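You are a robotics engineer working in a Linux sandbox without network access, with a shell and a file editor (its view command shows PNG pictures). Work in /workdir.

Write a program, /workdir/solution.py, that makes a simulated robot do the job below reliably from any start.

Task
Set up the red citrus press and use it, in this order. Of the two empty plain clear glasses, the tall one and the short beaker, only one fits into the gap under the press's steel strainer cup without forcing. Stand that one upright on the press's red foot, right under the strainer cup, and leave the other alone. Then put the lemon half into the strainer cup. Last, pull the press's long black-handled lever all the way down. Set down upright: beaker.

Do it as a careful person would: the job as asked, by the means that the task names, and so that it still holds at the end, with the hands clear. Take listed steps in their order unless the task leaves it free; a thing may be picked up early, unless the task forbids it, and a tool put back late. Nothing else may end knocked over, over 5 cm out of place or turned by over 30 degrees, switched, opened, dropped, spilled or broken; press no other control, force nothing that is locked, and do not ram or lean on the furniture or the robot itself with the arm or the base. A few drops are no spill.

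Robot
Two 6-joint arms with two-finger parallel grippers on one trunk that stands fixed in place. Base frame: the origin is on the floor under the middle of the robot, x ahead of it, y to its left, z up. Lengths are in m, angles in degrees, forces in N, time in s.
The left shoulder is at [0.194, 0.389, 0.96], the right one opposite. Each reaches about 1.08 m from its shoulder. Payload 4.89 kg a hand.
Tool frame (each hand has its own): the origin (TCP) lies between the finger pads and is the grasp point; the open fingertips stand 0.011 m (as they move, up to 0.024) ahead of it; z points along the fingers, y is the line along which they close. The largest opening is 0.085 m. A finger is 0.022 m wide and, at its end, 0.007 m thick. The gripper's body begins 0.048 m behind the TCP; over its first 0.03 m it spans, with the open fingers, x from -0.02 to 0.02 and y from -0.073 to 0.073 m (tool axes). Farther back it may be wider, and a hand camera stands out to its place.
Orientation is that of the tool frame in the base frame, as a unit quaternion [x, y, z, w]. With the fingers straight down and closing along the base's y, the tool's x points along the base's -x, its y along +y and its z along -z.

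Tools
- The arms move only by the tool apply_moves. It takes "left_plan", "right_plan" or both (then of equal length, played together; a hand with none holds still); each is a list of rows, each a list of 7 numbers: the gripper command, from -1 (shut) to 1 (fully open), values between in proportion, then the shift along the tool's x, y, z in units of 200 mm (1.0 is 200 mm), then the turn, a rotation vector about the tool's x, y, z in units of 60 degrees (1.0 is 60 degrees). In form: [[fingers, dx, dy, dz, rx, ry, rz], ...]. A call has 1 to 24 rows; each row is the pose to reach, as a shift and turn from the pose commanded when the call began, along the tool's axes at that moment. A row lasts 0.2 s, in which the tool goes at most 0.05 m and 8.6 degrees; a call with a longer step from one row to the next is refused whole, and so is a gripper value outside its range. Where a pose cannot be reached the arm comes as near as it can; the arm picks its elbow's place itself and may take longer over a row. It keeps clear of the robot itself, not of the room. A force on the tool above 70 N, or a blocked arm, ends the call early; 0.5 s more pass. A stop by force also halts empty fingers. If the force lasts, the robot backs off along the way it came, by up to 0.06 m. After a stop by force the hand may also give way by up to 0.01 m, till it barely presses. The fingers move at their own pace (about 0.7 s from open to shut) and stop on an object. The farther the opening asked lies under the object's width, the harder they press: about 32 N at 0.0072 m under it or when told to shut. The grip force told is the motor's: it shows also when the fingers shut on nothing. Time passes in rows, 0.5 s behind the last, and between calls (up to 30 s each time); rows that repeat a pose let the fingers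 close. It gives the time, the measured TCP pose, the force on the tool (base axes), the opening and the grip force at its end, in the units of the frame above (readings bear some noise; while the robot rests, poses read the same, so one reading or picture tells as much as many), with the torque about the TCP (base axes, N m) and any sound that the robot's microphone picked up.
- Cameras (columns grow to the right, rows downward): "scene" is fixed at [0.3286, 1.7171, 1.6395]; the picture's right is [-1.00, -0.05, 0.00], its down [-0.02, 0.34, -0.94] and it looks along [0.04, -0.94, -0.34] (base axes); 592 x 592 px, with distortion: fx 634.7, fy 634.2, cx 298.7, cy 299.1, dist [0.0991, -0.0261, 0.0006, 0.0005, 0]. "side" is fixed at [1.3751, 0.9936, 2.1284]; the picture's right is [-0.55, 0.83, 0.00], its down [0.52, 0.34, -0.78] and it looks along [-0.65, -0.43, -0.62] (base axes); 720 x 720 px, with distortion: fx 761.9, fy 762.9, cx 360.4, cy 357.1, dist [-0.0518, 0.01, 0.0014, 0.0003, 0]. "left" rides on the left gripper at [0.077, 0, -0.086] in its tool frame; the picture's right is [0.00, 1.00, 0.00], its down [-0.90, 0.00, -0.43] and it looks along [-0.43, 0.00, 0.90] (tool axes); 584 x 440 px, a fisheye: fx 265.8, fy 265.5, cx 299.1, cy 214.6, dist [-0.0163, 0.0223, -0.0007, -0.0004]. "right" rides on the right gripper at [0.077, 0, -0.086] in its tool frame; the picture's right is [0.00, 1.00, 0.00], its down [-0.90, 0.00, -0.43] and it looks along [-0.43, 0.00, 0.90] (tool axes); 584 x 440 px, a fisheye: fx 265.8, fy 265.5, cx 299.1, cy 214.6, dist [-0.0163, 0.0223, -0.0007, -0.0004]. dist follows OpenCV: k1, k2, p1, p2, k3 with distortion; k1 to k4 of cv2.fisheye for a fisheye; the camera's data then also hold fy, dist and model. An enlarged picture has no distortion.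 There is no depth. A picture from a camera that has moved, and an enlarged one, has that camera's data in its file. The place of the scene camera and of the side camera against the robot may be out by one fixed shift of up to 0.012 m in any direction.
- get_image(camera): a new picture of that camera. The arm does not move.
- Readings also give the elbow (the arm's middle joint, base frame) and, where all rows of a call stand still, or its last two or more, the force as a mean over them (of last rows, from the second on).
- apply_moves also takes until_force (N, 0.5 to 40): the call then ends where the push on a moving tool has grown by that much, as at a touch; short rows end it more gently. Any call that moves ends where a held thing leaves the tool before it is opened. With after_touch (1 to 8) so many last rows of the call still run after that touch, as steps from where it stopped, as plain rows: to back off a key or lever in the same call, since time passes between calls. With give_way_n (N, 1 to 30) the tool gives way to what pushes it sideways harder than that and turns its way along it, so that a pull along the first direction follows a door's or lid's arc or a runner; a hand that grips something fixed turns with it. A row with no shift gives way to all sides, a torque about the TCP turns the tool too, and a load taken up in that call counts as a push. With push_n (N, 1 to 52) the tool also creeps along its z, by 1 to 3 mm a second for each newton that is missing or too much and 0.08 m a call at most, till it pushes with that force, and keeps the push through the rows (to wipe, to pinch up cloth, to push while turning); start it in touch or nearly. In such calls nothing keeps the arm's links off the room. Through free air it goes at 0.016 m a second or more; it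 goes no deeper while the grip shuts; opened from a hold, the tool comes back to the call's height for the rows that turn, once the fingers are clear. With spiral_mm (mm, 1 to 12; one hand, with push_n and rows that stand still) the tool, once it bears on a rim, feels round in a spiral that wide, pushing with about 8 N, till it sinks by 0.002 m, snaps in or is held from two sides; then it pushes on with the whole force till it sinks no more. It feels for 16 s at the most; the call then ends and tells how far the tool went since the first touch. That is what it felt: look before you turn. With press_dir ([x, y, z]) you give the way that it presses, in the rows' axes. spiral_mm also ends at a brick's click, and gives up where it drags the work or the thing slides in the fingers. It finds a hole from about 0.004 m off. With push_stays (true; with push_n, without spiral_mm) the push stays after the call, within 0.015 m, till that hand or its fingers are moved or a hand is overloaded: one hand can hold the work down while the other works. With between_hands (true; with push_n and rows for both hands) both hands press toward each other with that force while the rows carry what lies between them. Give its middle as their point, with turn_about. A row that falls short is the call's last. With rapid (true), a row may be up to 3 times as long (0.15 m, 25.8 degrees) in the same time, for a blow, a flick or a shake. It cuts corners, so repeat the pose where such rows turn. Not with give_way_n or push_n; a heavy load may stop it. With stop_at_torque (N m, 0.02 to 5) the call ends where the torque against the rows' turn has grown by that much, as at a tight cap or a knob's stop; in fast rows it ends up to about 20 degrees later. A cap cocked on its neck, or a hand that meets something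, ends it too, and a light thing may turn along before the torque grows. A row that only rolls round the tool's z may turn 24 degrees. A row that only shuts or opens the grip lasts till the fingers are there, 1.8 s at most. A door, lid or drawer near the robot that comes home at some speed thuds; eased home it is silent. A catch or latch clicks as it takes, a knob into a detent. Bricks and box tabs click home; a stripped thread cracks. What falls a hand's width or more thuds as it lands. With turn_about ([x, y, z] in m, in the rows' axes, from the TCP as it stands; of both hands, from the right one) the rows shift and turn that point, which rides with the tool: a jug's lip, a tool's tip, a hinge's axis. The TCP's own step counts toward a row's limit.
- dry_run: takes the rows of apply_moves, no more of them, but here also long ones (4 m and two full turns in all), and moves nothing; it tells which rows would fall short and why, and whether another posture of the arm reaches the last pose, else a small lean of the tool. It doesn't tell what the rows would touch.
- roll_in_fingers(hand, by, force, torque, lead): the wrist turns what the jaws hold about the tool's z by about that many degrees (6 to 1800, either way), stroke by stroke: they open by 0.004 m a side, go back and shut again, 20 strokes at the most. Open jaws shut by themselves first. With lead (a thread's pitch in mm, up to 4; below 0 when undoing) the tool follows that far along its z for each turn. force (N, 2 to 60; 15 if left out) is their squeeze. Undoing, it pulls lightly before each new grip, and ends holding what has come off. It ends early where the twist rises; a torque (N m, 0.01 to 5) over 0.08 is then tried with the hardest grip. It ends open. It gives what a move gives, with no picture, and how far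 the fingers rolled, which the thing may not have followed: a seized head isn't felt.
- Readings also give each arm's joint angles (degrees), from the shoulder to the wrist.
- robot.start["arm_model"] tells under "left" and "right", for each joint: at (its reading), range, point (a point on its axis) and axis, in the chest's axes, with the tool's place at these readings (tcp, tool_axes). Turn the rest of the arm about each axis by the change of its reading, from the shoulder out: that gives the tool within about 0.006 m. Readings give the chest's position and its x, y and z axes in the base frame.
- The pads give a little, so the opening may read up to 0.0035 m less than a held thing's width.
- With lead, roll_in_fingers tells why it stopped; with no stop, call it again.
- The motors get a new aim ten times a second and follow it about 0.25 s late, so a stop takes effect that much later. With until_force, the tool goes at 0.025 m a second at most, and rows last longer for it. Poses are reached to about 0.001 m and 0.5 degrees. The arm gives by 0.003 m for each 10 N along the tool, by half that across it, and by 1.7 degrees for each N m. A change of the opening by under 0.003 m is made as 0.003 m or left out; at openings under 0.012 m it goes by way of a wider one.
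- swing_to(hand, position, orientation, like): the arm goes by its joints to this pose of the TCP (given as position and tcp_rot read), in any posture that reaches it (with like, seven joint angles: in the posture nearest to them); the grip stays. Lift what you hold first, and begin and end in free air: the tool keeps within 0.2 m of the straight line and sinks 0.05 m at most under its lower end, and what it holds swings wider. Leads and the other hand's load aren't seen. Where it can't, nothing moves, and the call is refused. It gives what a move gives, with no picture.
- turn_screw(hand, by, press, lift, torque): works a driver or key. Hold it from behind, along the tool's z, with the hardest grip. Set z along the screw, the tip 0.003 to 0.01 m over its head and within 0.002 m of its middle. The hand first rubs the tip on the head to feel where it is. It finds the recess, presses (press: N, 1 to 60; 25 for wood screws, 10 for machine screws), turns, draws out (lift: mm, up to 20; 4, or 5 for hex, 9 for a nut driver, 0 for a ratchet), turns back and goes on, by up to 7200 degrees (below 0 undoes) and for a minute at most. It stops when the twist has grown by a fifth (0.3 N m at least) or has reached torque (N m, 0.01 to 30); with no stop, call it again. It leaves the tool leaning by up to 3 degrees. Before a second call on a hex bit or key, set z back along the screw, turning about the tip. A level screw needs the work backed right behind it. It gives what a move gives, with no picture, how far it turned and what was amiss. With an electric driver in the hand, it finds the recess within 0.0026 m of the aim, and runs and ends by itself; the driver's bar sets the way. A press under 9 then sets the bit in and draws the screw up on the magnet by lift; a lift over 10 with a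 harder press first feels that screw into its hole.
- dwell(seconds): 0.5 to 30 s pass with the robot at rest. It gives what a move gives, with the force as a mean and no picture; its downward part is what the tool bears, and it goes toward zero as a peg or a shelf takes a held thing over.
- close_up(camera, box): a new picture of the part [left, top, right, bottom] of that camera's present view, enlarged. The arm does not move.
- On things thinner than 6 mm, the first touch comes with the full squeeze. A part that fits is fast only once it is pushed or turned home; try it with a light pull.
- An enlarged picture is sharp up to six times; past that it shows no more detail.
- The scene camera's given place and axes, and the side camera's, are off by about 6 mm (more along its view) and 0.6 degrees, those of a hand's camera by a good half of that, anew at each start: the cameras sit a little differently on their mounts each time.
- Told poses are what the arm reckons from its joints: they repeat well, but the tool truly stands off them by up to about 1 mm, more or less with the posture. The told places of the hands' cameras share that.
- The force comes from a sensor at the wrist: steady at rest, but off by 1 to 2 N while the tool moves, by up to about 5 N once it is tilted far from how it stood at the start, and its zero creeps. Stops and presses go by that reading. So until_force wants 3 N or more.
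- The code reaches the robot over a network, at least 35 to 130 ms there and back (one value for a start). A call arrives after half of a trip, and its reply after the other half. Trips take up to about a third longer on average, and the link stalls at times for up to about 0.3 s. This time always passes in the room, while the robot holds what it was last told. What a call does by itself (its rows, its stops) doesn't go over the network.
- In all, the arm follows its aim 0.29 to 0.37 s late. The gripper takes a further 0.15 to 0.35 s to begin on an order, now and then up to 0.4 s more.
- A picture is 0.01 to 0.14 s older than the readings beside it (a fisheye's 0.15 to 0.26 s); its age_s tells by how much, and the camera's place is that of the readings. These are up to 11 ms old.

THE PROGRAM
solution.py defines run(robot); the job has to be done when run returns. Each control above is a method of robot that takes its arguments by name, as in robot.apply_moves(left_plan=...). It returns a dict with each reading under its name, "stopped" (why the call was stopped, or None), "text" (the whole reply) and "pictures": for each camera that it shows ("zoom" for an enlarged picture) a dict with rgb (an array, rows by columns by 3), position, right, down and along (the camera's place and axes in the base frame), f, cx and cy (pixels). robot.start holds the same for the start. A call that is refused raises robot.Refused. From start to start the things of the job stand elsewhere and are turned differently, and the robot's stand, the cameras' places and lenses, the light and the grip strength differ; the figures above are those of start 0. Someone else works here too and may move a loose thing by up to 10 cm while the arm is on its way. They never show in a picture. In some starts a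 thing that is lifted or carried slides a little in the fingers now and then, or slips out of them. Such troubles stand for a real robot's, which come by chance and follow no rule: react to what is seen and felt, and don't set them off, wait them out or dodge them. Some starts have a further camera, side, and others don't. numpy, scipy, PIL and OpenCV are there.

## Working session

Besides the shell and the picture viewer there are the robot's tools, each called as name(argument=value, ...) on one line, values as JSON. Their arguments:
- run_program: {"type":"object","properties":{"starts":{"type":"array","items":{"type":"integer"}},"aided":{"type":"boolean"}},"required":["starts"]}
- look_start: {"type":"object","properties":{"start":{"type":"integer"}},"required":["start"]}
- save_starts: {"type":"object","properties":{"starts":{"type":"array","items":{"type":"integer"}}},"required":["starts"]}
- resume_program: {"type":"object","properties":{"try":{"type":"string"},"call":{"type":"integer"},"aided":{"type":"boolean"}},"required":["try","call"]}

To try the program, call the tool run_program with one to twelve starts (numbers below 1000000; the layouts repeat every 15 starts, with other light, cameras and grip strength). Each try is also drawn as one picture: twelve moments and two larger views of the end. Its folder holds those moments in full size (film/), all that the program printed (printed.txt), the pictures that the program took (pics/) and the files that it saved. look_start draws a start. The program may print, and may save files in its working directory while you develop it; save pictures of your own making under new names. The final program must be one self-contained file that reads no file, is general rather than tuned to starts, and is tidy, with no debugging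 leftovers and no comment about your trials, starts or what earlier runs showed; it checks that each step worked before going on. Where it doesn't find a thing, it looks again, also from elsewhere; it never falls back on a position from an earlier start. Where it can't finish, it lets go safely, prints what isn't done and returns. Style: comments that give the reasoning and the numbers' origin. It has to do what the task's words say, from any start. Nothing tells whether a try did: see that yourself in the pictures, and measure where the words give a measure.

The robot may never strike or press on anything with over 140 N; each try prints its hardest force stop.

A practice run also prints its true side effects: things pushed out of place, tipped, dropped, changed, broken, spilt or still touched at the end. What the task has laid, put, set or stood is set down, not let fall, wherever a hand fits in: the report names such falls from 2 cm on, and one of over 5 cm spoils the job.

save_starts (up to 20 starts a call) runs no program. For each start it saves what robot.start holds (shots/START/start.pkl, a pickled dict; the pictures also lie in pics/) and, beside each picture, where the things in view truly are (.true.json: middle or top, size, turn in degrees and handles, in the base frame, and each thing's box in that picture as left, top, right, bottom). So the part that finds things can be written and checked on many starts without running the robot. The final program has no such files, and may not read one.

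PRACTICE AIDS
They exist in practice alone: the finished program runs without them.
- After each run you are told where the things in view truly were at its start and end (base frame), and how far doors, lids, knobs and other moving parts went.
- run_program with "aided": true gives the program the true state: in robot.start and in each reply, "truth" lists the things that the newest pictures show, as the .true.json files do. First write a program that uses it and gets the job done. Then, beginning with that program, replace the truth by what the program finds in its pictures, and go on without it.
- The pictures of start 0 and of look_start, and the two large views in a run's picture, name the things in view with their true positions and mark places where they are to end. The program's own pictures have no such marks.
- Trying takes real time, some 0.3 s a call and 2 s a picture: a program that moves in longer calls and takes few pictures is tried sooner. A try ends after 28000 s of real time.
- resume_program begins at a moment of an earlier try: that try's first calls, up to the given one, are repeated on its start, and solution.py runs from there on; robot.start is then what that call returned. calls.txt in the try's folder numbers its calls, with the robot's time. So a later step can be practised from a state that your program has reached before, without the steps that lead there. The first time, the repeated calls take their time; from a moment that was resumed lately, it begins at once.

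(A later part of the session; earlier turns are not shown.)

```bash
cd /workdir && wc -l src/*.py && cat runs/034_start22514/log.txt | head -150
```

```text
   27 src/00_head.py
  117 src/10_kin.py
   62 src/20_world.py
  250 src/30_arm.py
  245 src/40_vision.py
  145 src/50_plan.py
  501 src/60_job.py
 1347 total
   # coarse [ 0.692 -0.086  0.   ] 0.0
4 3.8 measure_press/measure_press/look/travel/follow l [0.5766, 0.114, 1.3434] F [0.3, -0.2, 0.1] o 0.0851 0.2   ('juice', 0.926, 0.075, 0.943, 0) ('lemon', 0.784, 0.232, 0.94, 0) 100.0
8 8.2 measure_press/measure_press/look/travel/follow l [0.6221, -0.0924, 1.1601] F [0.7, -0.2, 1.3] o 0.0851 0.1   ('juice', 0.926, 0.075, 0.943, 0) ('lemon', 0.784, 0.232, 0.94, 0) 100.0
12 13.6 measure_press/measure_press/look/travel/follow l [0.6984, -0.005, 1.175] F [0.3, -1.0, 0.7] o 0.0851 0.3   ('juice', 0.926, 0.075, 0.943, 0) ('lemon', 0.784, 0.232, 0.94, 0) 100.0
   # fine [ 0.7    -0.0914 -0.0012] [ 1.3148 -0.2301  1.9269 -1.2079  0.0662 -0.4196]
16 19.6 bring/find/survey/survey/look/travel/follow l [0.691, 0.1286, 1.3] F [0.2, -0.8, 0.0] o 0.0851 0.0   ('juice', 0.926, 0.075, 0.943, 0) ('lemon', 0.784, 0.232, 0.94, 0) 100.0
   # spot lemon half [0.7839 0.2287 0.922 ] 0.979
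28 28.8 bring/find/survey/survey/look/travel/follow l [0.6811, 0.2284, 1.3173] F [1.0, -0.8, 1.1] o 0.0851 0.1   ('juice', 0.926, 0.075, 0.943, 0) ('lemon', 0.784, 0.232, 0.94, 0) 100.0
37 35.6 bring/find/survey/survey/look/travel/follow l [0.7346, 0.2694, 1.3173] F [0.7, -0.9, 0.2] o 0.0851 0.0   ('juice', 0.926, 0.075, 0.943, 0) ('lemon', 0.784, 0.232, 0.94, 0) 100.0
46 45.0 bring/find/survey/survey/look/travel/follow l [0.6593, 0.0629, 1.3173] F [0.6, -0.2, 0.1] o 0.0851 0.0   ('juice', 0.926, 0.075, 0.943, 0) ('lemon', 0.784, 0.232, 0.94, 0) 100.0
   # board [0.0979 0.3339 0.    ] 3.067 1
   # survey ('lemo', [0.784, 0.229, 0.922], 3.3) ('beak', [0.924, 0.072, 0.9], 3.2) ('tall', [1.008, 0.212, 0.9], 2.4)
   # plan beaker (-80, -80, 2) [0.7201 0.0586 0.9   ]
55 56.4 bring/move/move/travel/follow l [0.9205, 0.0904, 1.1102] F [0.8, -0.9, 1.5] o 0.0851 0.0   ('juice', 0.926, 0.075, 0.943, 0) ('lemon', 0.784, 0.232, 0.94, 0) 100.0
57 58.1 bring/move/move/follow l [0.9205, 0.0903, 1.0497] F [0.4, -1.0, 1.5] o 0.0851 0.0   ('juice', 0.926, 0.075, 0.943, 0) ('lemon', 0.784, 0.232, 0.94, 0) 100.0
   # spot beaker [0.9261 0.0727 0.9   ] 0.703
61 63.0 bring/move/move/follow l [0.922, 0.0884, 1.0002] F [0.1, -0.3, 2.9] o 0.0851 0.1 stopped in row 7 (left hand): the force on the tool changed by as much as was asked; the commanded pose now lies on the row's line  ('juice', 0.888, 0.112, 0.943, 0) ('lemon', 0.784, 0.232, 0.94, 0) 100.0
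62 63.9 bring/move/move/grip/follow l [0.9221, 0.0886, 1.0004] F [0.1, -0.2, 2.5] o 0.0851 0.0   ('juice', 0.888, 0.113, 0.943, 0) ('lemon', 0.784, 0.232, 0.94, 0) 100.0
63 64.9 bring/move/move/withdraw/follow l [0.9203, 0.0888, 0.9959] F [0.2, -0.2, 2.7] o 0.0861 0.8   ('juice', 0.887, 0.11, 0.944, 3) ('lemon', 0.784, 0.232, 0.94, 0) 100.0
64 66.8 bring/move/move/withdraw/follow l [0.9211, 0.0914, 1.1093] F [-0.1, -0.4, 0.9] o 0.0851 0.0   ('juice', 0.886, 0.109, 0.943, 0) ('lemon', 0.784, 0.232, 0.94, 0) 100.0
   # move False
65 71.2 bring/find/survey/survey/look/travel/follow l [0.6914, 0.1282, 1.2983] F [0.1, -0.1, 0.2] o 0.0851 0.1   ('juice', 0.886, 0.109, 0.943, 0) ('lemon', 0.784, 0.232, 0.94, 0) 100.0
   # spot lemon half [0.7849 0.2288 0.922 ] 0.973
77 80.4 bring/find/survey/survey/look/travel/follow l [0.6807, 0.2283, 1.3161] F [0.5, -0.6, 1.1] o 0.0851 0.1   ('juice', 0.886, 0.109, 0.943, 0) ('lemon', 0.784, 0.232, 0.94, 0) 100.0
   # board [0.0979 0.3379 0.    ] 3.067 1
   # survey ('lemo', [0.785, 0.229, 0.922], 3.4) ('beak', [0.886, 0.106, 0.9], 2.6) ('tall', [1.008, 0.21, 0.9], 4.1)
   # plan beaker (0, -10, 4) [ 0.7    -0.0914  0.912 ]
86 89.1 bring/move/move/travel/follow l [0.8671, 0.1063, 1.1095] F [0.5, 0.3, 0.9] o 0.0851 0.1   ('juice', 0.886, 0.109, 0.943, 0) ('lemon', 0.784, 0.232, 0.94, 0) 100.0
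88 90.8 bring/move/move/follow l [0.8675, 0.1068, 1.0494] F [0.0, 0.5, 1.2] o 0.0851 0.0   ('juice', 0.886, 0.109, 0.943, 0) ('lemon', 0.784, 0.232, 0.94, 0) 100.0
   # spot beaker [0.8882 0.1084 0.9   ] 0.632
92 97.5 bring/move/move/follow l [0.8851, 0.1084, 0.9468] F [0.5, 1.5, 0.8] o 0.0851 0.0   ('juice', 0.886, 0.109, 0.943, 0) ('lemon', 0.784, 0.232, 0.94, 0) 100.0
93 99.7 bring/move/move/take/grip/follow l [0.8851, 0.1085, 0.947] F [0.6, 1.2, 0.9] o 0.0648 28.5   ('juice', 0.887, 0.109, 0.943, 0) ('lemon', 0.784, 0.232, 0.94, 0) 100.0
94 100.8 bring/move/move/carry/follow l [0.885, 0.1087, 0.9593] F [-0.2, 0.6, 0.1] o 0.0648 28.7   ('juice', 0.887, 0.109, 0.955, 0) ('lemon', 0.784, 0.232, 0.94, 0) 100.0
95 105.4 bring/move/move/carry/follow l [0.6474, 0.0214, 0.9584] F [0.7, -0.3, 0.4] o 0.0648 28.7   ('juice', 0.649, 0.022, 0.954, 0) ('lemon', 0.784, 0.232, 0.94, 0) 100.0
96 106.5 bring/move/move/carry/follow l [0.6476, 0.0214, 0.9782] F [0.2, 0.4, -0.3] o 0.0648 28.3   ('juice', 0.649, 0.022, 0.974, 0) ('lemon', 0.784, 0.232, 0.94, 0) 100.0
97 111.4 bring/move/move/carry/follow l [0.6478, -0.0819, 0.9784] F [0.7, 0.2, -0.1] o 0.0648 28.6   ('juice', 0.65, -0.082, 0.974, 0) ('lemon', 0.784, 0.232, 0.94, 0) 100.0
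98 114.2 bring/move/move/carry/set_down/touch_down/follow l [0.6475, -0.0824, 0.9591] F [0.1, 0.8, 1.5] o 0.0648 28.1 stopped in row 11 (left hand): the force on the tool changed by as much as was asked; the commanded pose now lies on the row's lin  ('juice', 0.649, -0.082, 0.955, 0) ('lemon', 0.784, 0.232, 0.94, 0) 100.0
99 116.8 bring/move/move/carry/set_down/follow l [0.6962, -0.0901, 0.9668] F [-0.6, 0.9, -0.1] o 0.0648 27.9   ('juice', 0.698, -0.09, 0.962, 1) ('lemon', 0.784, 0.232, 0.94, 0) 100.0
100 118.8 bring/move/move/carry/set_down/touch_down/follow l [0.6965, -0.0901, 0.9592] F [0.8, -0.3, 1.4] o 0.0648 29.3 stopped in row 6 (left hand): the force on the tool changed by as much as was asked; the commanded pose now lies on the row's line  ('juice', 0.698, -0.09, 0.955, 0) ('lemon', 0.784, 0.232, 0.94, 0) 100.0
101 120.1 bring/move/move/carry/set_down/grip/follow l [0.6965, -0.09, 0.9592] F [0.6, -0.1, 1.8] o 0.0847 0.1   ('juice', 0.698, -0.09, 0.955, 0) ('lemon', 0.784, 0.232, 0.94, 0) 100.0
102 121.9 bring/move/move/carry/set_down/withdraw/follow l [0.6369, -0.0806, 0.9662] F [0.5, 1.1, 1.0] o 0.0847 0.1   ('juice', 0.698, -0.09, 0.955, 0) ('lemon', 0.784, 0.232, 0.94, 0) 100.0
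103 124.7 bring/move/move/carry/set_down/withdraw/follow l [0.6266, -0.0792, 1.1105] F [1.1, -0.8, 0.6] o 0.0847 0.0   ('juice', 0.698, -0.09, 0.955, 0) ('lemon', 0.784, 0.232, 0.94, 0) 100.0
104 127.6 bring/move/move/check/look/travel/follow l [0.6769, -0.0283, 1.0996] F [-0.1, -0.8, 1.4] o 0.0847 0.0   ('juice', 0.698, -0.09, 0.955, 0) ('lemon', 0.784, 0.232, 0.94, 0) 100.0
   # spot beaker [ 0.6977 -0.0912  0.912 ] 0.542
   # move True
108 132.7 bring/find/survey/survey/look/travel/follow l [0.7336, 0.268, 1.3189] F [0.4, -1.1, 0.6] o 0.0847 0.0   ('juice', 0.698, -0.09, 0.955, 0) ('lemon', 0.784, 0.232, 0.94, 0) 100.0
   # spot lemon half [0.7832 0.2292 0.922 ] 0.955
120 142.8 bring/find/survey/survey/look/travel/follow l [0.6598, 0.0612, 1.3177] F [0.3, -0.2, -0.3] o 0.0847 0.0   ('juice', 0.698, -0.09, 0.955, 0) ('lemon', 0.784, 0.232, 0.94, 0) 100.0
129 148.4 bring/find/survey/survey/look/travel/follow l [0.6909, 0.127, 1.3007] F [-0.3, -0.4, 0.6] o 0.0847 0.0   ('juice', 0.698, -0.09, 0.955, 0) ('lemon', 0.784, 0.232, 0.94, 0) 100.0
   # board [0.0979 0.3339 0.    ] 3.067 1
   # survey ('beak', [0.698, -0.091, 0.912], 1.2) ('lemo', [0.783, 0.229, 0.922], 2.9) ('tall', [1.006, 0.21, 0.9], 5.3)
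   # plan lemon half (-100, -100, 4) [ 0.7    -0.0914  1.075 ]
138 157.1 bring/move/move/travel/follow l [0.7842, 0.2437, 1.1113] F [0.2, -1.3, 0.2] o 0.08 0.1   ('juice', 0.698, -0.09, 0.955, 0) ('lemon', 0.784, 0.232, 0.94, 0) 100.0
140 159.2 bring/move/move/follow l [0.7846, 0.2435, 1.0026] F [0.8, -0.4, 0.3] o 0.08 0.1   ('juice', 0.698, -0.09, 0.955, 0) ('lemon', 0.784, 0.232, 0.94, 0) 100.0
   # spot lemon half [0.7845 0.231  0.922 ] 0.814
144 164.0 bring/move/move/follow l [0.7828, 0.2311, 0.9475] F [0.4, -1.0, 0.9] o 0.08 0.0   ('juice', 0.698, -0.09, 0.955, 0) ('lemon', 0.784, 0.232, 0.94, 0) 100.0
145 166.1 bring/move/move/take/grip/follow l [0.7832, 0.2312, 0.948] F [0.4, -1.1, 0.8] o 0.0517 29.1   ('juice', 0.698, -0.09, 0.955, 0) ('lemon', 0.783, 0.232, 0.94, 0) 100.0
146 167.7 bring/move/move/carry/follow l [0.7831, 0.2312, 0.9753] F [0.7, -1.2, 0.2] o 0.0517 29.2   ('juice', 0.698, -0.09, 0.955, 0) ('lemon', 0.783, 0.232, 0.967, 0) 100.0
147 170.6 bring/move/move/carry/follow l [0.6998, 0.0584, 0.975] F [0.0, -0.4, 0.5] o 0.0517 27.8   ('juice', 0.698, -0.09, 0.955, 0) ('lemon', 0.699, 0.056, 0.965, 13) 100.0
148 172.8 bring/move/move/carry/follow l [0.699, 0.0271, 1.1325] F [0.1, -0.1, -0.3] o 0.0517 27.7   ('juice', 0.698, -0.09, 0.955, 0) ('lemon', 0.699, 0.025, 1.123, 13) 100.0
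149 174.6 bring/move/move/carry/follow l [0.6997, -0.0927, 1.1314] F [-0.6, 0.3, -0.1] o 0.05 24.3   ('juice', 0.698, -0.09, 0.955, 0) ('lemon', 0.699, -0.095, 1.118, 11) 100.0
150 177.3 bring/move/move/carry/set_down/touch_down/follow l [0.6997, -0.0929, 1.1108] F [1.3, -0.7, -0.1] o 0.05 23.5 stopped in row 11 (left hand): the force on the tool changed by as much as was asked; the commanded pose now lies on the row's lin  ('juice', 0.698, -0.09, 0.955, 0) ('lemon', 0.7, -0.095, 1.098, 10) 100.0
151 178.7 bring/move/move/carry/set_down/grip/follow l [0.6997, -0.0929, 1.1109] F [1.4, -0.7, 0.4] o 0.0619 0.0   ('juice', 0.698, -0.09, 0.955, 0) ('lemon', 0.7, -0.093, 1.093, 0) 100.0
152 179.9 bring/move/move/carry/set_down/withdraw/follow l [0.6999, -0.091, 1.1351] F [0.0, -0.6, 0.5] o 0.0619 0.1   ('juice', 0.698, -0.09, 0.955, 0) ('lemon', 0.7, -0.093, 1.093, 0) 100.0
153 181.2 bring/move/move/carry/set_down/withdraw/follow l [0.7028, -0.076, 1.1645] F [0.5, -0.8, -0.2] o 0.0619 0.1   ('juice', 0.698, -0.09, 0.955, 0) ('lemon', 0.7, -0.093, 1.093, 0) 100.0
154 183.1 bring/move/move/check/look/travel/follow l [0.688, -0.056, 1.2399] F [0.3, -1.0, 0.5] o 0.0847 0.0   ('juice', 0.698, -0.09, 0.955, 0) ('lemon', 0.7, -0.093, 1.093, 0) 100.0
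   # spot lemon half [ 0.6997 -0.0936  1.075 ] 0.553
   # move True
158 186.8 check/look/travel/follow l [0.6771, -0.0268, 1.0992] F [0.1, -1.2, 1.5] o 0.0847 0.1   ('juice', 0.698, -0.09, 0.955, 0) ('lemon', 0.7, -0.093, 1.093, 0) 100.0
   # spot beaker [ 0.6977 -0.0911  0.912 ] 0.544
162 195.7 pull_lever/make_way/make_way/travel/follow l [0.3137, 0.2094, 1.2505] F [0.8, -0.3, 0.8] o 0.0847 0.0   ('juice', 0.698, -0.09, 0.955, 0) ('lemon', 0.7, -0.093, 1.093, 0) 100.0
163 199.5 pull_lever/travel/follow r [0.5997, -0.2308, 1.4155] F [-2.8, -0.9, 0.4] o 0.0851 0.1   ('juice', 0.698, -0.09, 0.955, 0) ('lemon', 0.7, -0.093, 1.093, 0) 100.0
165 204.4 pull_lever/follow r [0.6997, -0.2314, 1.4157] F [-2.3, -0.5, 0.2] o 0.0851 0.0   ('juice', 0.698, -0.09, 0.955, 0) ('lemon', 0.7, -0.093, 1.093, 0) 100.0
166 206.2 pull_lever/work_lever/work_lever/grip/follow r [0.6994, -0.2296, 1.4159] F [-2.4, 3.3, 0.7] o 0.0264 29.2   ('juice', 0.698, -0.09, 0.955, 0) ('lemon', 0.7, -0.093, 1.093, 0) 100.0
167 211.8 pull_lever/work_lever/work_lever/follow r [0.6997, 0.0328, 1.3243] F [-5.1, -0.9, 1.5] o 0.0264 29.3   ('juice', 0.698, -0.09, 0.955, 0) ('lemon', 0.7, -0.093, 1.093, 0) 41.5
168 215.0 pull_lever/work_lever/work_lever/follow r [0.6998, 0.0984, 1.1941] F [-3.0, 3.4, 4.3] o 0.0264 28.7   ('juice', 0.698, -0.09, 0.955, 0) ('lemon', 0.7, -0.093, 1.093, 0) 11.9
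169 218.2 pull_lever/work_lever/work_lever/follow r [0.6997, 0.1035, 1.1545] F [-3.0, 1.7, 2.7] o 0.0264 29.3  ['heard: thud'] ('juice', 0.698, -0.09, 0.955, 0) ('lemon', 0.7, -0.093, 1.093, 0) 3.9
170 219.9 pull_lever/work_lever/work_lever/follow r [0.6998, 0.1043, 1.1432] F [-3.2, 2.2, 10.2] o 0.0264 28.8   ('juice', 0.698, -0.09, 0.955, 0) ('lemon', 0.7, -0.093, 1.092, 0) 1.6
171 221.1 pull_lever/work_lever/work_lever/follow r [0.6998, 0.1042, 1.1411] F [-1.0, 2.9, 15.4] o 0.0264 28.1   ('juice', 0.698, -0.09, 0.955, 0) ('lemon', 0.7, -0.093, 1.092, 0) 1.1
172 222.1 pull_lever/work_lever/work_lever/follow r [0.6997, 0.1042, 1.14] F [0.9, 4.7, 20.0] o 0.0264 28.9   ('juice', 0.698, -0.09, 0.955, 0) ('lemon', 0.7, -0.093, 1.092, 0) 0.9
173 223.1 pull_lever/work_lever/work_lever/follow r [0.6998, 0.1044, 1.1393] F [0.4, 5.0, 21.6] o 0.0268 28.9   ('juice', 0.698, -0.09, 0.955, 0) ('lemon', 0.7, -0.093, 1.092, 0) 0.8
174 224.0 pull_lever/work_lever/work_lever/follow r [0.7, 0.104, 1.1385] F [0.8, 5.1, 25.6] o 0.0268 28.1   ('juice', 0.698, -0.09, 0.955, 0) ('lemon', 0.7, -0.093, 1.091, 0) 0.7
175 225.0 pull_lever/work_lever/work_lever/follow r [0.7, 0.1043, 1.1379] F [1.7, 5.4, 30.0] o 0.0268 28.7   ('juice', 0.698, -0.09, 0.955, 0) ('lemon', 0.7, -0.093, 1.091, 0) 0.5
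176 226.0 pull_lever/work_lever/work_lever/follow r [0.6998, 0.104, 1.1369] F [2.1, 6.4, 33.2] o 0.0268 28.9   ('juice', 0.698, -0.09, 0.955, 0) ('lemon', 0.7, -0.093, 1.091, 0) 0.3
177 227.0 pull_lever/work_lever/work_lever/follow r [0.6999, 0.1041, 1.1354] F [1.6, 6.1, 35.2] o 0.0268 28.7   ('juice', 0.698, -0.09, 0.955, 0) ('lemon', 0.7, -0.094, 1.091, 0) -0.0
178 227.9 pull_lever/work_lever/work_lever/follow r [0.7, 0.104, 1.1353] F [2.9, 6.1, 41.5] o 0.0268 28.2   ('juice', 0.698, -0.09, 0.955, 0) ('lemon', 0.7, -0.094, 1.091, 0) -0.0
180 234.8 pull_lever/work_lever/work_lever/follow r [0.6999, 0.1027, 1.1648] F [-2.9, 1.9, 0.7] o 0.0264 29.2   ('juice', 0.698, -0.09, 0.955, 0) ('lemon', 0.7, -0.093, 1.092, 0) 5.9
181 240.4 pull_lever/work_lever/work_lever/follow r [0.6999, -0.0606, 1.393] F [-4.0, 0.7, 2.7] o 0.0264 28.6   ('juice', 0.698, -0.09, 0.955, 0) ('lemon', 0.7, -0.093, 1.092, 0) 65.1
182 243.3 pull_lever/work_lever/work_lever/follow r [0.6999, -0.1907, 1.4192] F [-2.8, -0.4, -0.8] o 0.0264 29.1   ('juice', 0.698, -0.09, 0.955, 0) ('lemon', 0.7, -0.093, 1.092, 0) 92.2
183 246.5 pull_lever/work_lever/work_lever/follow r [0.6996, -0.2279, 1.4153] F [-3.6, 0.8, -3.2] o 0.0264 28.5   ('juice', 0.698, -0.09, 0.955, 0) ('lemon', 0.7, -0.093, 1.092, 0) 99.7
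   # lever right (0, 0, 1) True
184 248.8 pull_lever/grip/follow r [0.6995, -0.2282, 1.4157] F [-1.8, -0.9, 0.4] o 0.0851 0.1   ('juice', 0.698, -0.09, 0.955, 0) ('lemon', 0.7, -0.093, 1.092, 0) 100.0
185 250.5 pull_lever/follow r [0.6002, -0.2281, 1.4156] F [-1.6, -1.4, 0.9] o 0.0851 0.0   ('juice', 0.698, -0.09, 0.955, 0) ('lemon', 0.7, -0.093, 1.092, 0) 100.0
```

```bash
cd /workdir && cat src/00_head.py src/10_kin.py src/20_world.py
```

```text
"""Set up the citrus press and use it: beaker under the strainer, lemon half into it, lever down.

1. The press is found by its red paint and then measured with a hand camera from several sides.
2. The glasses are found by their rims, the lemon half by its yellow outline. Each thing is seen once
   more from close by before the fingers go round it, as someone may have moved it, and again after
   it has been set down.
3. The space round the press is tight, so each move is first tried on a model of the arm and the bar.
4. The lever is led along its arc until the hand feels the end stop. It has a return spring and no
   catch, so it is led back up rather than left to fly up.

Lengths are in m and forces in N. Angles are in degrees, except that joint angles and yaws are in
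radians. A pose is a pair: the TCP's position, and the tool's axes as the columns of a matrix.
"""
import itertools
from collections import namedtuple

import cv2
import numpy as np
from scipy.optimize import least_squares
from scipy.spatial.transform import Rotation

UP = np.array([0.0, 0.0, 1.0])
FLAT = np.array([1.0, 1.0, 0.0])


class GiveUp(Exception):
    """The job can't be carried on safely."""


# ---------------------------------------------------------------------------------------------------
# Geometry
# ---------------------------------------------------------------------------------------------------

def unit(v):
    v = np.asarray(v, float)
    return v / np.linalg.norm(v, axis=-1, keepdims=True)


def dot(a, b):
    return np.sum(a * b, axis=-1)


def apply(rot, v):
    return np.einsum("...ij,...j->...i", rot, v)


def turn(axis, radians):
    """The rotation matrix (or a stack of them) about a unit axis."""
    return Rotation.from_rotvec(np.asarray(axis) * np.asarray(radians)[..., None]).as_matrix()


def angle_about(axis, a, b):
    """The angle, in radians, that turns a into b about the axis."""
    return np.arctan2(dot(axis, np.cross(a, b)), dot(a, b) - dot(a, axis) * dot(b, axis))


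def angle_between(rot_a, rot_b):
    return np.degrees(Rotation.from_matrix(rot_a.T @ rot_b).magnitude())


def level(heading):
    """The level unit vector with this heading."""
    return np.array([np.cos(np.radians(heading)), np.sin(np.radians(heading)), 0.0])


def tool_rot(heading, dip):
    """Tool axes with the fingers pointing down by dip, closing level, and the camera on the lower side."""
    y = level(heading + 90)
    z = np.cos(np.radians(dip)) * level(heading) - np.sin(np.radians(dip)) * UP
    return np.stack([np.cross(y, z), y, z], 1)


def moved(pose, shift):
    return pose[0] + shift, pose[1]


def subdivide(poses, step, degrees):
    """Positions and tool axes along straight lines between the poses, the first one included."""
    pos, rot = [poses[0][0]], [poses[0][1]]
    for (p0, r0), (p1, r1) in zip(poses, poses[1:]):
        count = int(np.ceil(max(np.linalg.norm(p1 - p0) / step, angle_between(r0, r1) / degrees, 1)))
        part = np.arange(1, count + 1)[:, None] / count
        pos.extend(p0 + part * (p1 - p0))
        rot.extend(r0 @ Rotation.from_rotvec(part * Rotation.from_matrix(r0.T @ r1).as_rotvec()).as_matrix())
    return np.array(pos), np.array(rot)


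def grid(middle, half, step):
    """A level array of points round a middle; rows run along x, columns along y."""
    x, y = (np.arange(-round(h / step), round(h / step) + 1) * step for h in np.broadcast_to(half, 2))
    return np.asarray(middle, float) + np.stack(np.broadcast_arrays(x[:, None], y[None], 0.0), -1)


def corners(middle, half, height):
    return middle + np.array(list(itertools.product((-half, half), (-half, half), (0, height))))


class Frame:
    """The axes of a thing that stands level, with their origin on the floor."""

    def __init__(self, x, y, yaw):
        self.yaw, self.origin, self.rot = yaw, np.array([x, y, 0.0]), turn(UP, yaw)

    def to_base(self, p):
        return self.origin + np.asarray(p) @ self.rot.T

    def from_base(self, p):
        return (np.asarray(p) - self.origin) @ self.rot

    def holds(self, shape):
        """A shape that is given in this frame, as one in the base frame."""
        return lambda p: shape(self.from_base(p))


# A shape is a function that tells how far points lie outside it (below zero: inside).

def box(low, high):
    middle, half = (np.array(low) + high) / 2, (np.array(high) - low) / 2

    def distance(p):
        d = np.abs(p - middle) - half
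        return np.linalg.norm(np.maximum(d, 0), axis=-1) + np.minimum(d.max(-1), 0)
    return distance


def post(x, y, radius, low, high):
    def distance(p):
        a = np.hypot(p[..., 0] - x, p[..., 1] - y) - radius
        b = np.abs(p[..., 2] - (low + high) / 2) - (high - low) / 2
        return np.hypot(np.maximum(a, 0), np.maximum(b, 0)) + np.minimum(np.maximum(a, b), 0)
    return distance


def rod(a, b, radius):
    a, b = np.array(a, float), np.array(b, float)

    def distance(p):
        along = np.clip(dot(p - a, b - a) / dot(b - a, b - a), 0, 1)
        return np.linalg.norm(p - a - along[..., None] * (b - a), axis=-1) - radius
    return distance


def union(shapes):
    return lambda p: np.minimum.reduce([shape(p) for shape in shapes])


# ---------------------------------------------------------------------------------------------------
# Sizes of the press, the things and the bar, measured in calibrated pictures to about 1 mm
# ---------------------------------------------------------------------------------------------------
# The press's frame has its origin under the strainer's middle, x along the lever's pivot and y
# from the column toward the strainer. Where that frame lies is always found by camera.

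COUNTER_Z, FOOT_Z, SPOUT_Z, GRID_Z, CUP_RIM_Z = 0.900, 0.912, 1.022, 1.075, 1.085
CUP_RADIUS = 0.047
FOOT_LOW, FOOT_HIGH = np.array([-0.070, -0.125]), np.array([0.070, 0.070])
SCREWS = np.array([[x, y, FOOT_Z + 0.001] for x in (-0.056, 0.056) for y in (0.056, -0.112)])
PIVOT = np.array([0.0, -0.090, 1.135])
LEVER_UP = 100.0  # above level; all the way down it lies level
LEVER_LENGTH, HANDLE_RADIUS = 0.32, 0.013  # the black handle is its last 0.1 m

# The gap between foot and spout is 0.11 m: it takes the beaker, but not the tall glass.
BEAKER, TALL_GLASS, LEMON = "beaker", "tall glass", "lemon half"
RADIUS = {BEAKER: 0.033, TALL_GLASS: 0.033, LEMON: 0.029}
HEIGHT = {BEAKER: 0.085, TALL_GLASS: 0.150, LEMON: 0.036}
LEMON_DOME = 0.033  # its height without the nipple
BOARD_SIZE, BOARD_Z = np.array([0.28, 0.18]), 0.922  # the cutting board
BOARD = box((*-BOARD_SIZE / 2, 0), (*BOARD_SIZE / 2, BOARD_Z))


def strainer(p):
    """The cup, cut to a funnel below (0.68 and 0.73: sine and cosine of its 43 degree slope), and the spout."""
    cup = post(0, 0, CUP_RADIUS, 1.037, CUP_RIM_Z)(p)
    funnel = (np.hypot(p[..., 0], p[..., 1]) - 0.006) * 0.68 - (p[..., 2] - 1.037) * 0.73
    return np.minimum(np.maximum(cup, funnel), post(0, 0, 0.006, SPOUT_Z, 1.04)(p))


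def lever_axes(angle):
    """The way along the lever, and the way its handle goes when it is pulled."""
    c, s = np.cos(np.radians(angle)), np.sin(np.radians(angle))
    return np.array([0, c, s]), np.array([0, s, -c])


def raised_lever(p):
    """The bar, and the half ball on it that comes down over the lemon."""
    along, ahead = lever_axes(LEVER_UP)
    from_mouth = p - (PIVOT + 0.09 * along + 0.045 * ahead)
    dome = np.maximum(np.linalg.norm(from_mouth, axis=-1) - 0.043, dot(from_mouth, ahead))
    return np.minimum(rod(PIVOT, PIVOT + LEVER_LENGTH * along, HANDLE_RADIUS)(p), dome)


# What the arms keep out of, in the press's frame: the press itself, and the bar's own bottles and
# tools, which line the counter beyond it.
FIXTURES = {
    "counter": box((-0.115, -0.225, 0.0), (2.0, 0.545, COUNTER_Z)),
    "foot": box((*FOOT_LOW, 0.89), (*FOOT_HIGH, FOOT_Z)),
    "column": box((-0.02, -0.105, COUNTER_Z), (0.02, -0.074, 1.152)),
    "bracket": box((-0.011, -0.075, 1.055), (0.011, -0.04, 1.08)),
    "strainer": strainer,
    "syrup": post(0.165, -0.03, 0.046, COUNTER_Z, 1.065),
    "pump": rod((0.165, -0.03, 1.098), (0.165, 0.06, 1.096), 0.018),
    "bottles": box((0.25, -0.225, COUNTER_Z), (2.0, 0.035, 1.17)),
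    "mat": box((0.35, -0.06, COUNTER_Z), (2.0, 0.24, 0.92)),
    "shakers": box((0.5, -0.06, COUNTER_Z), (2.0, 0.24, 1.1)),
}
# A loose thing may stand anywhere on the counter, so free travel stays above the tallest of them.
CLUTTER = box((-0.115, -0.225, 0.0), (2.0, 0.545, COUNTER_Z + HEIGHT[TALL_GLASS] + 0.01))
```

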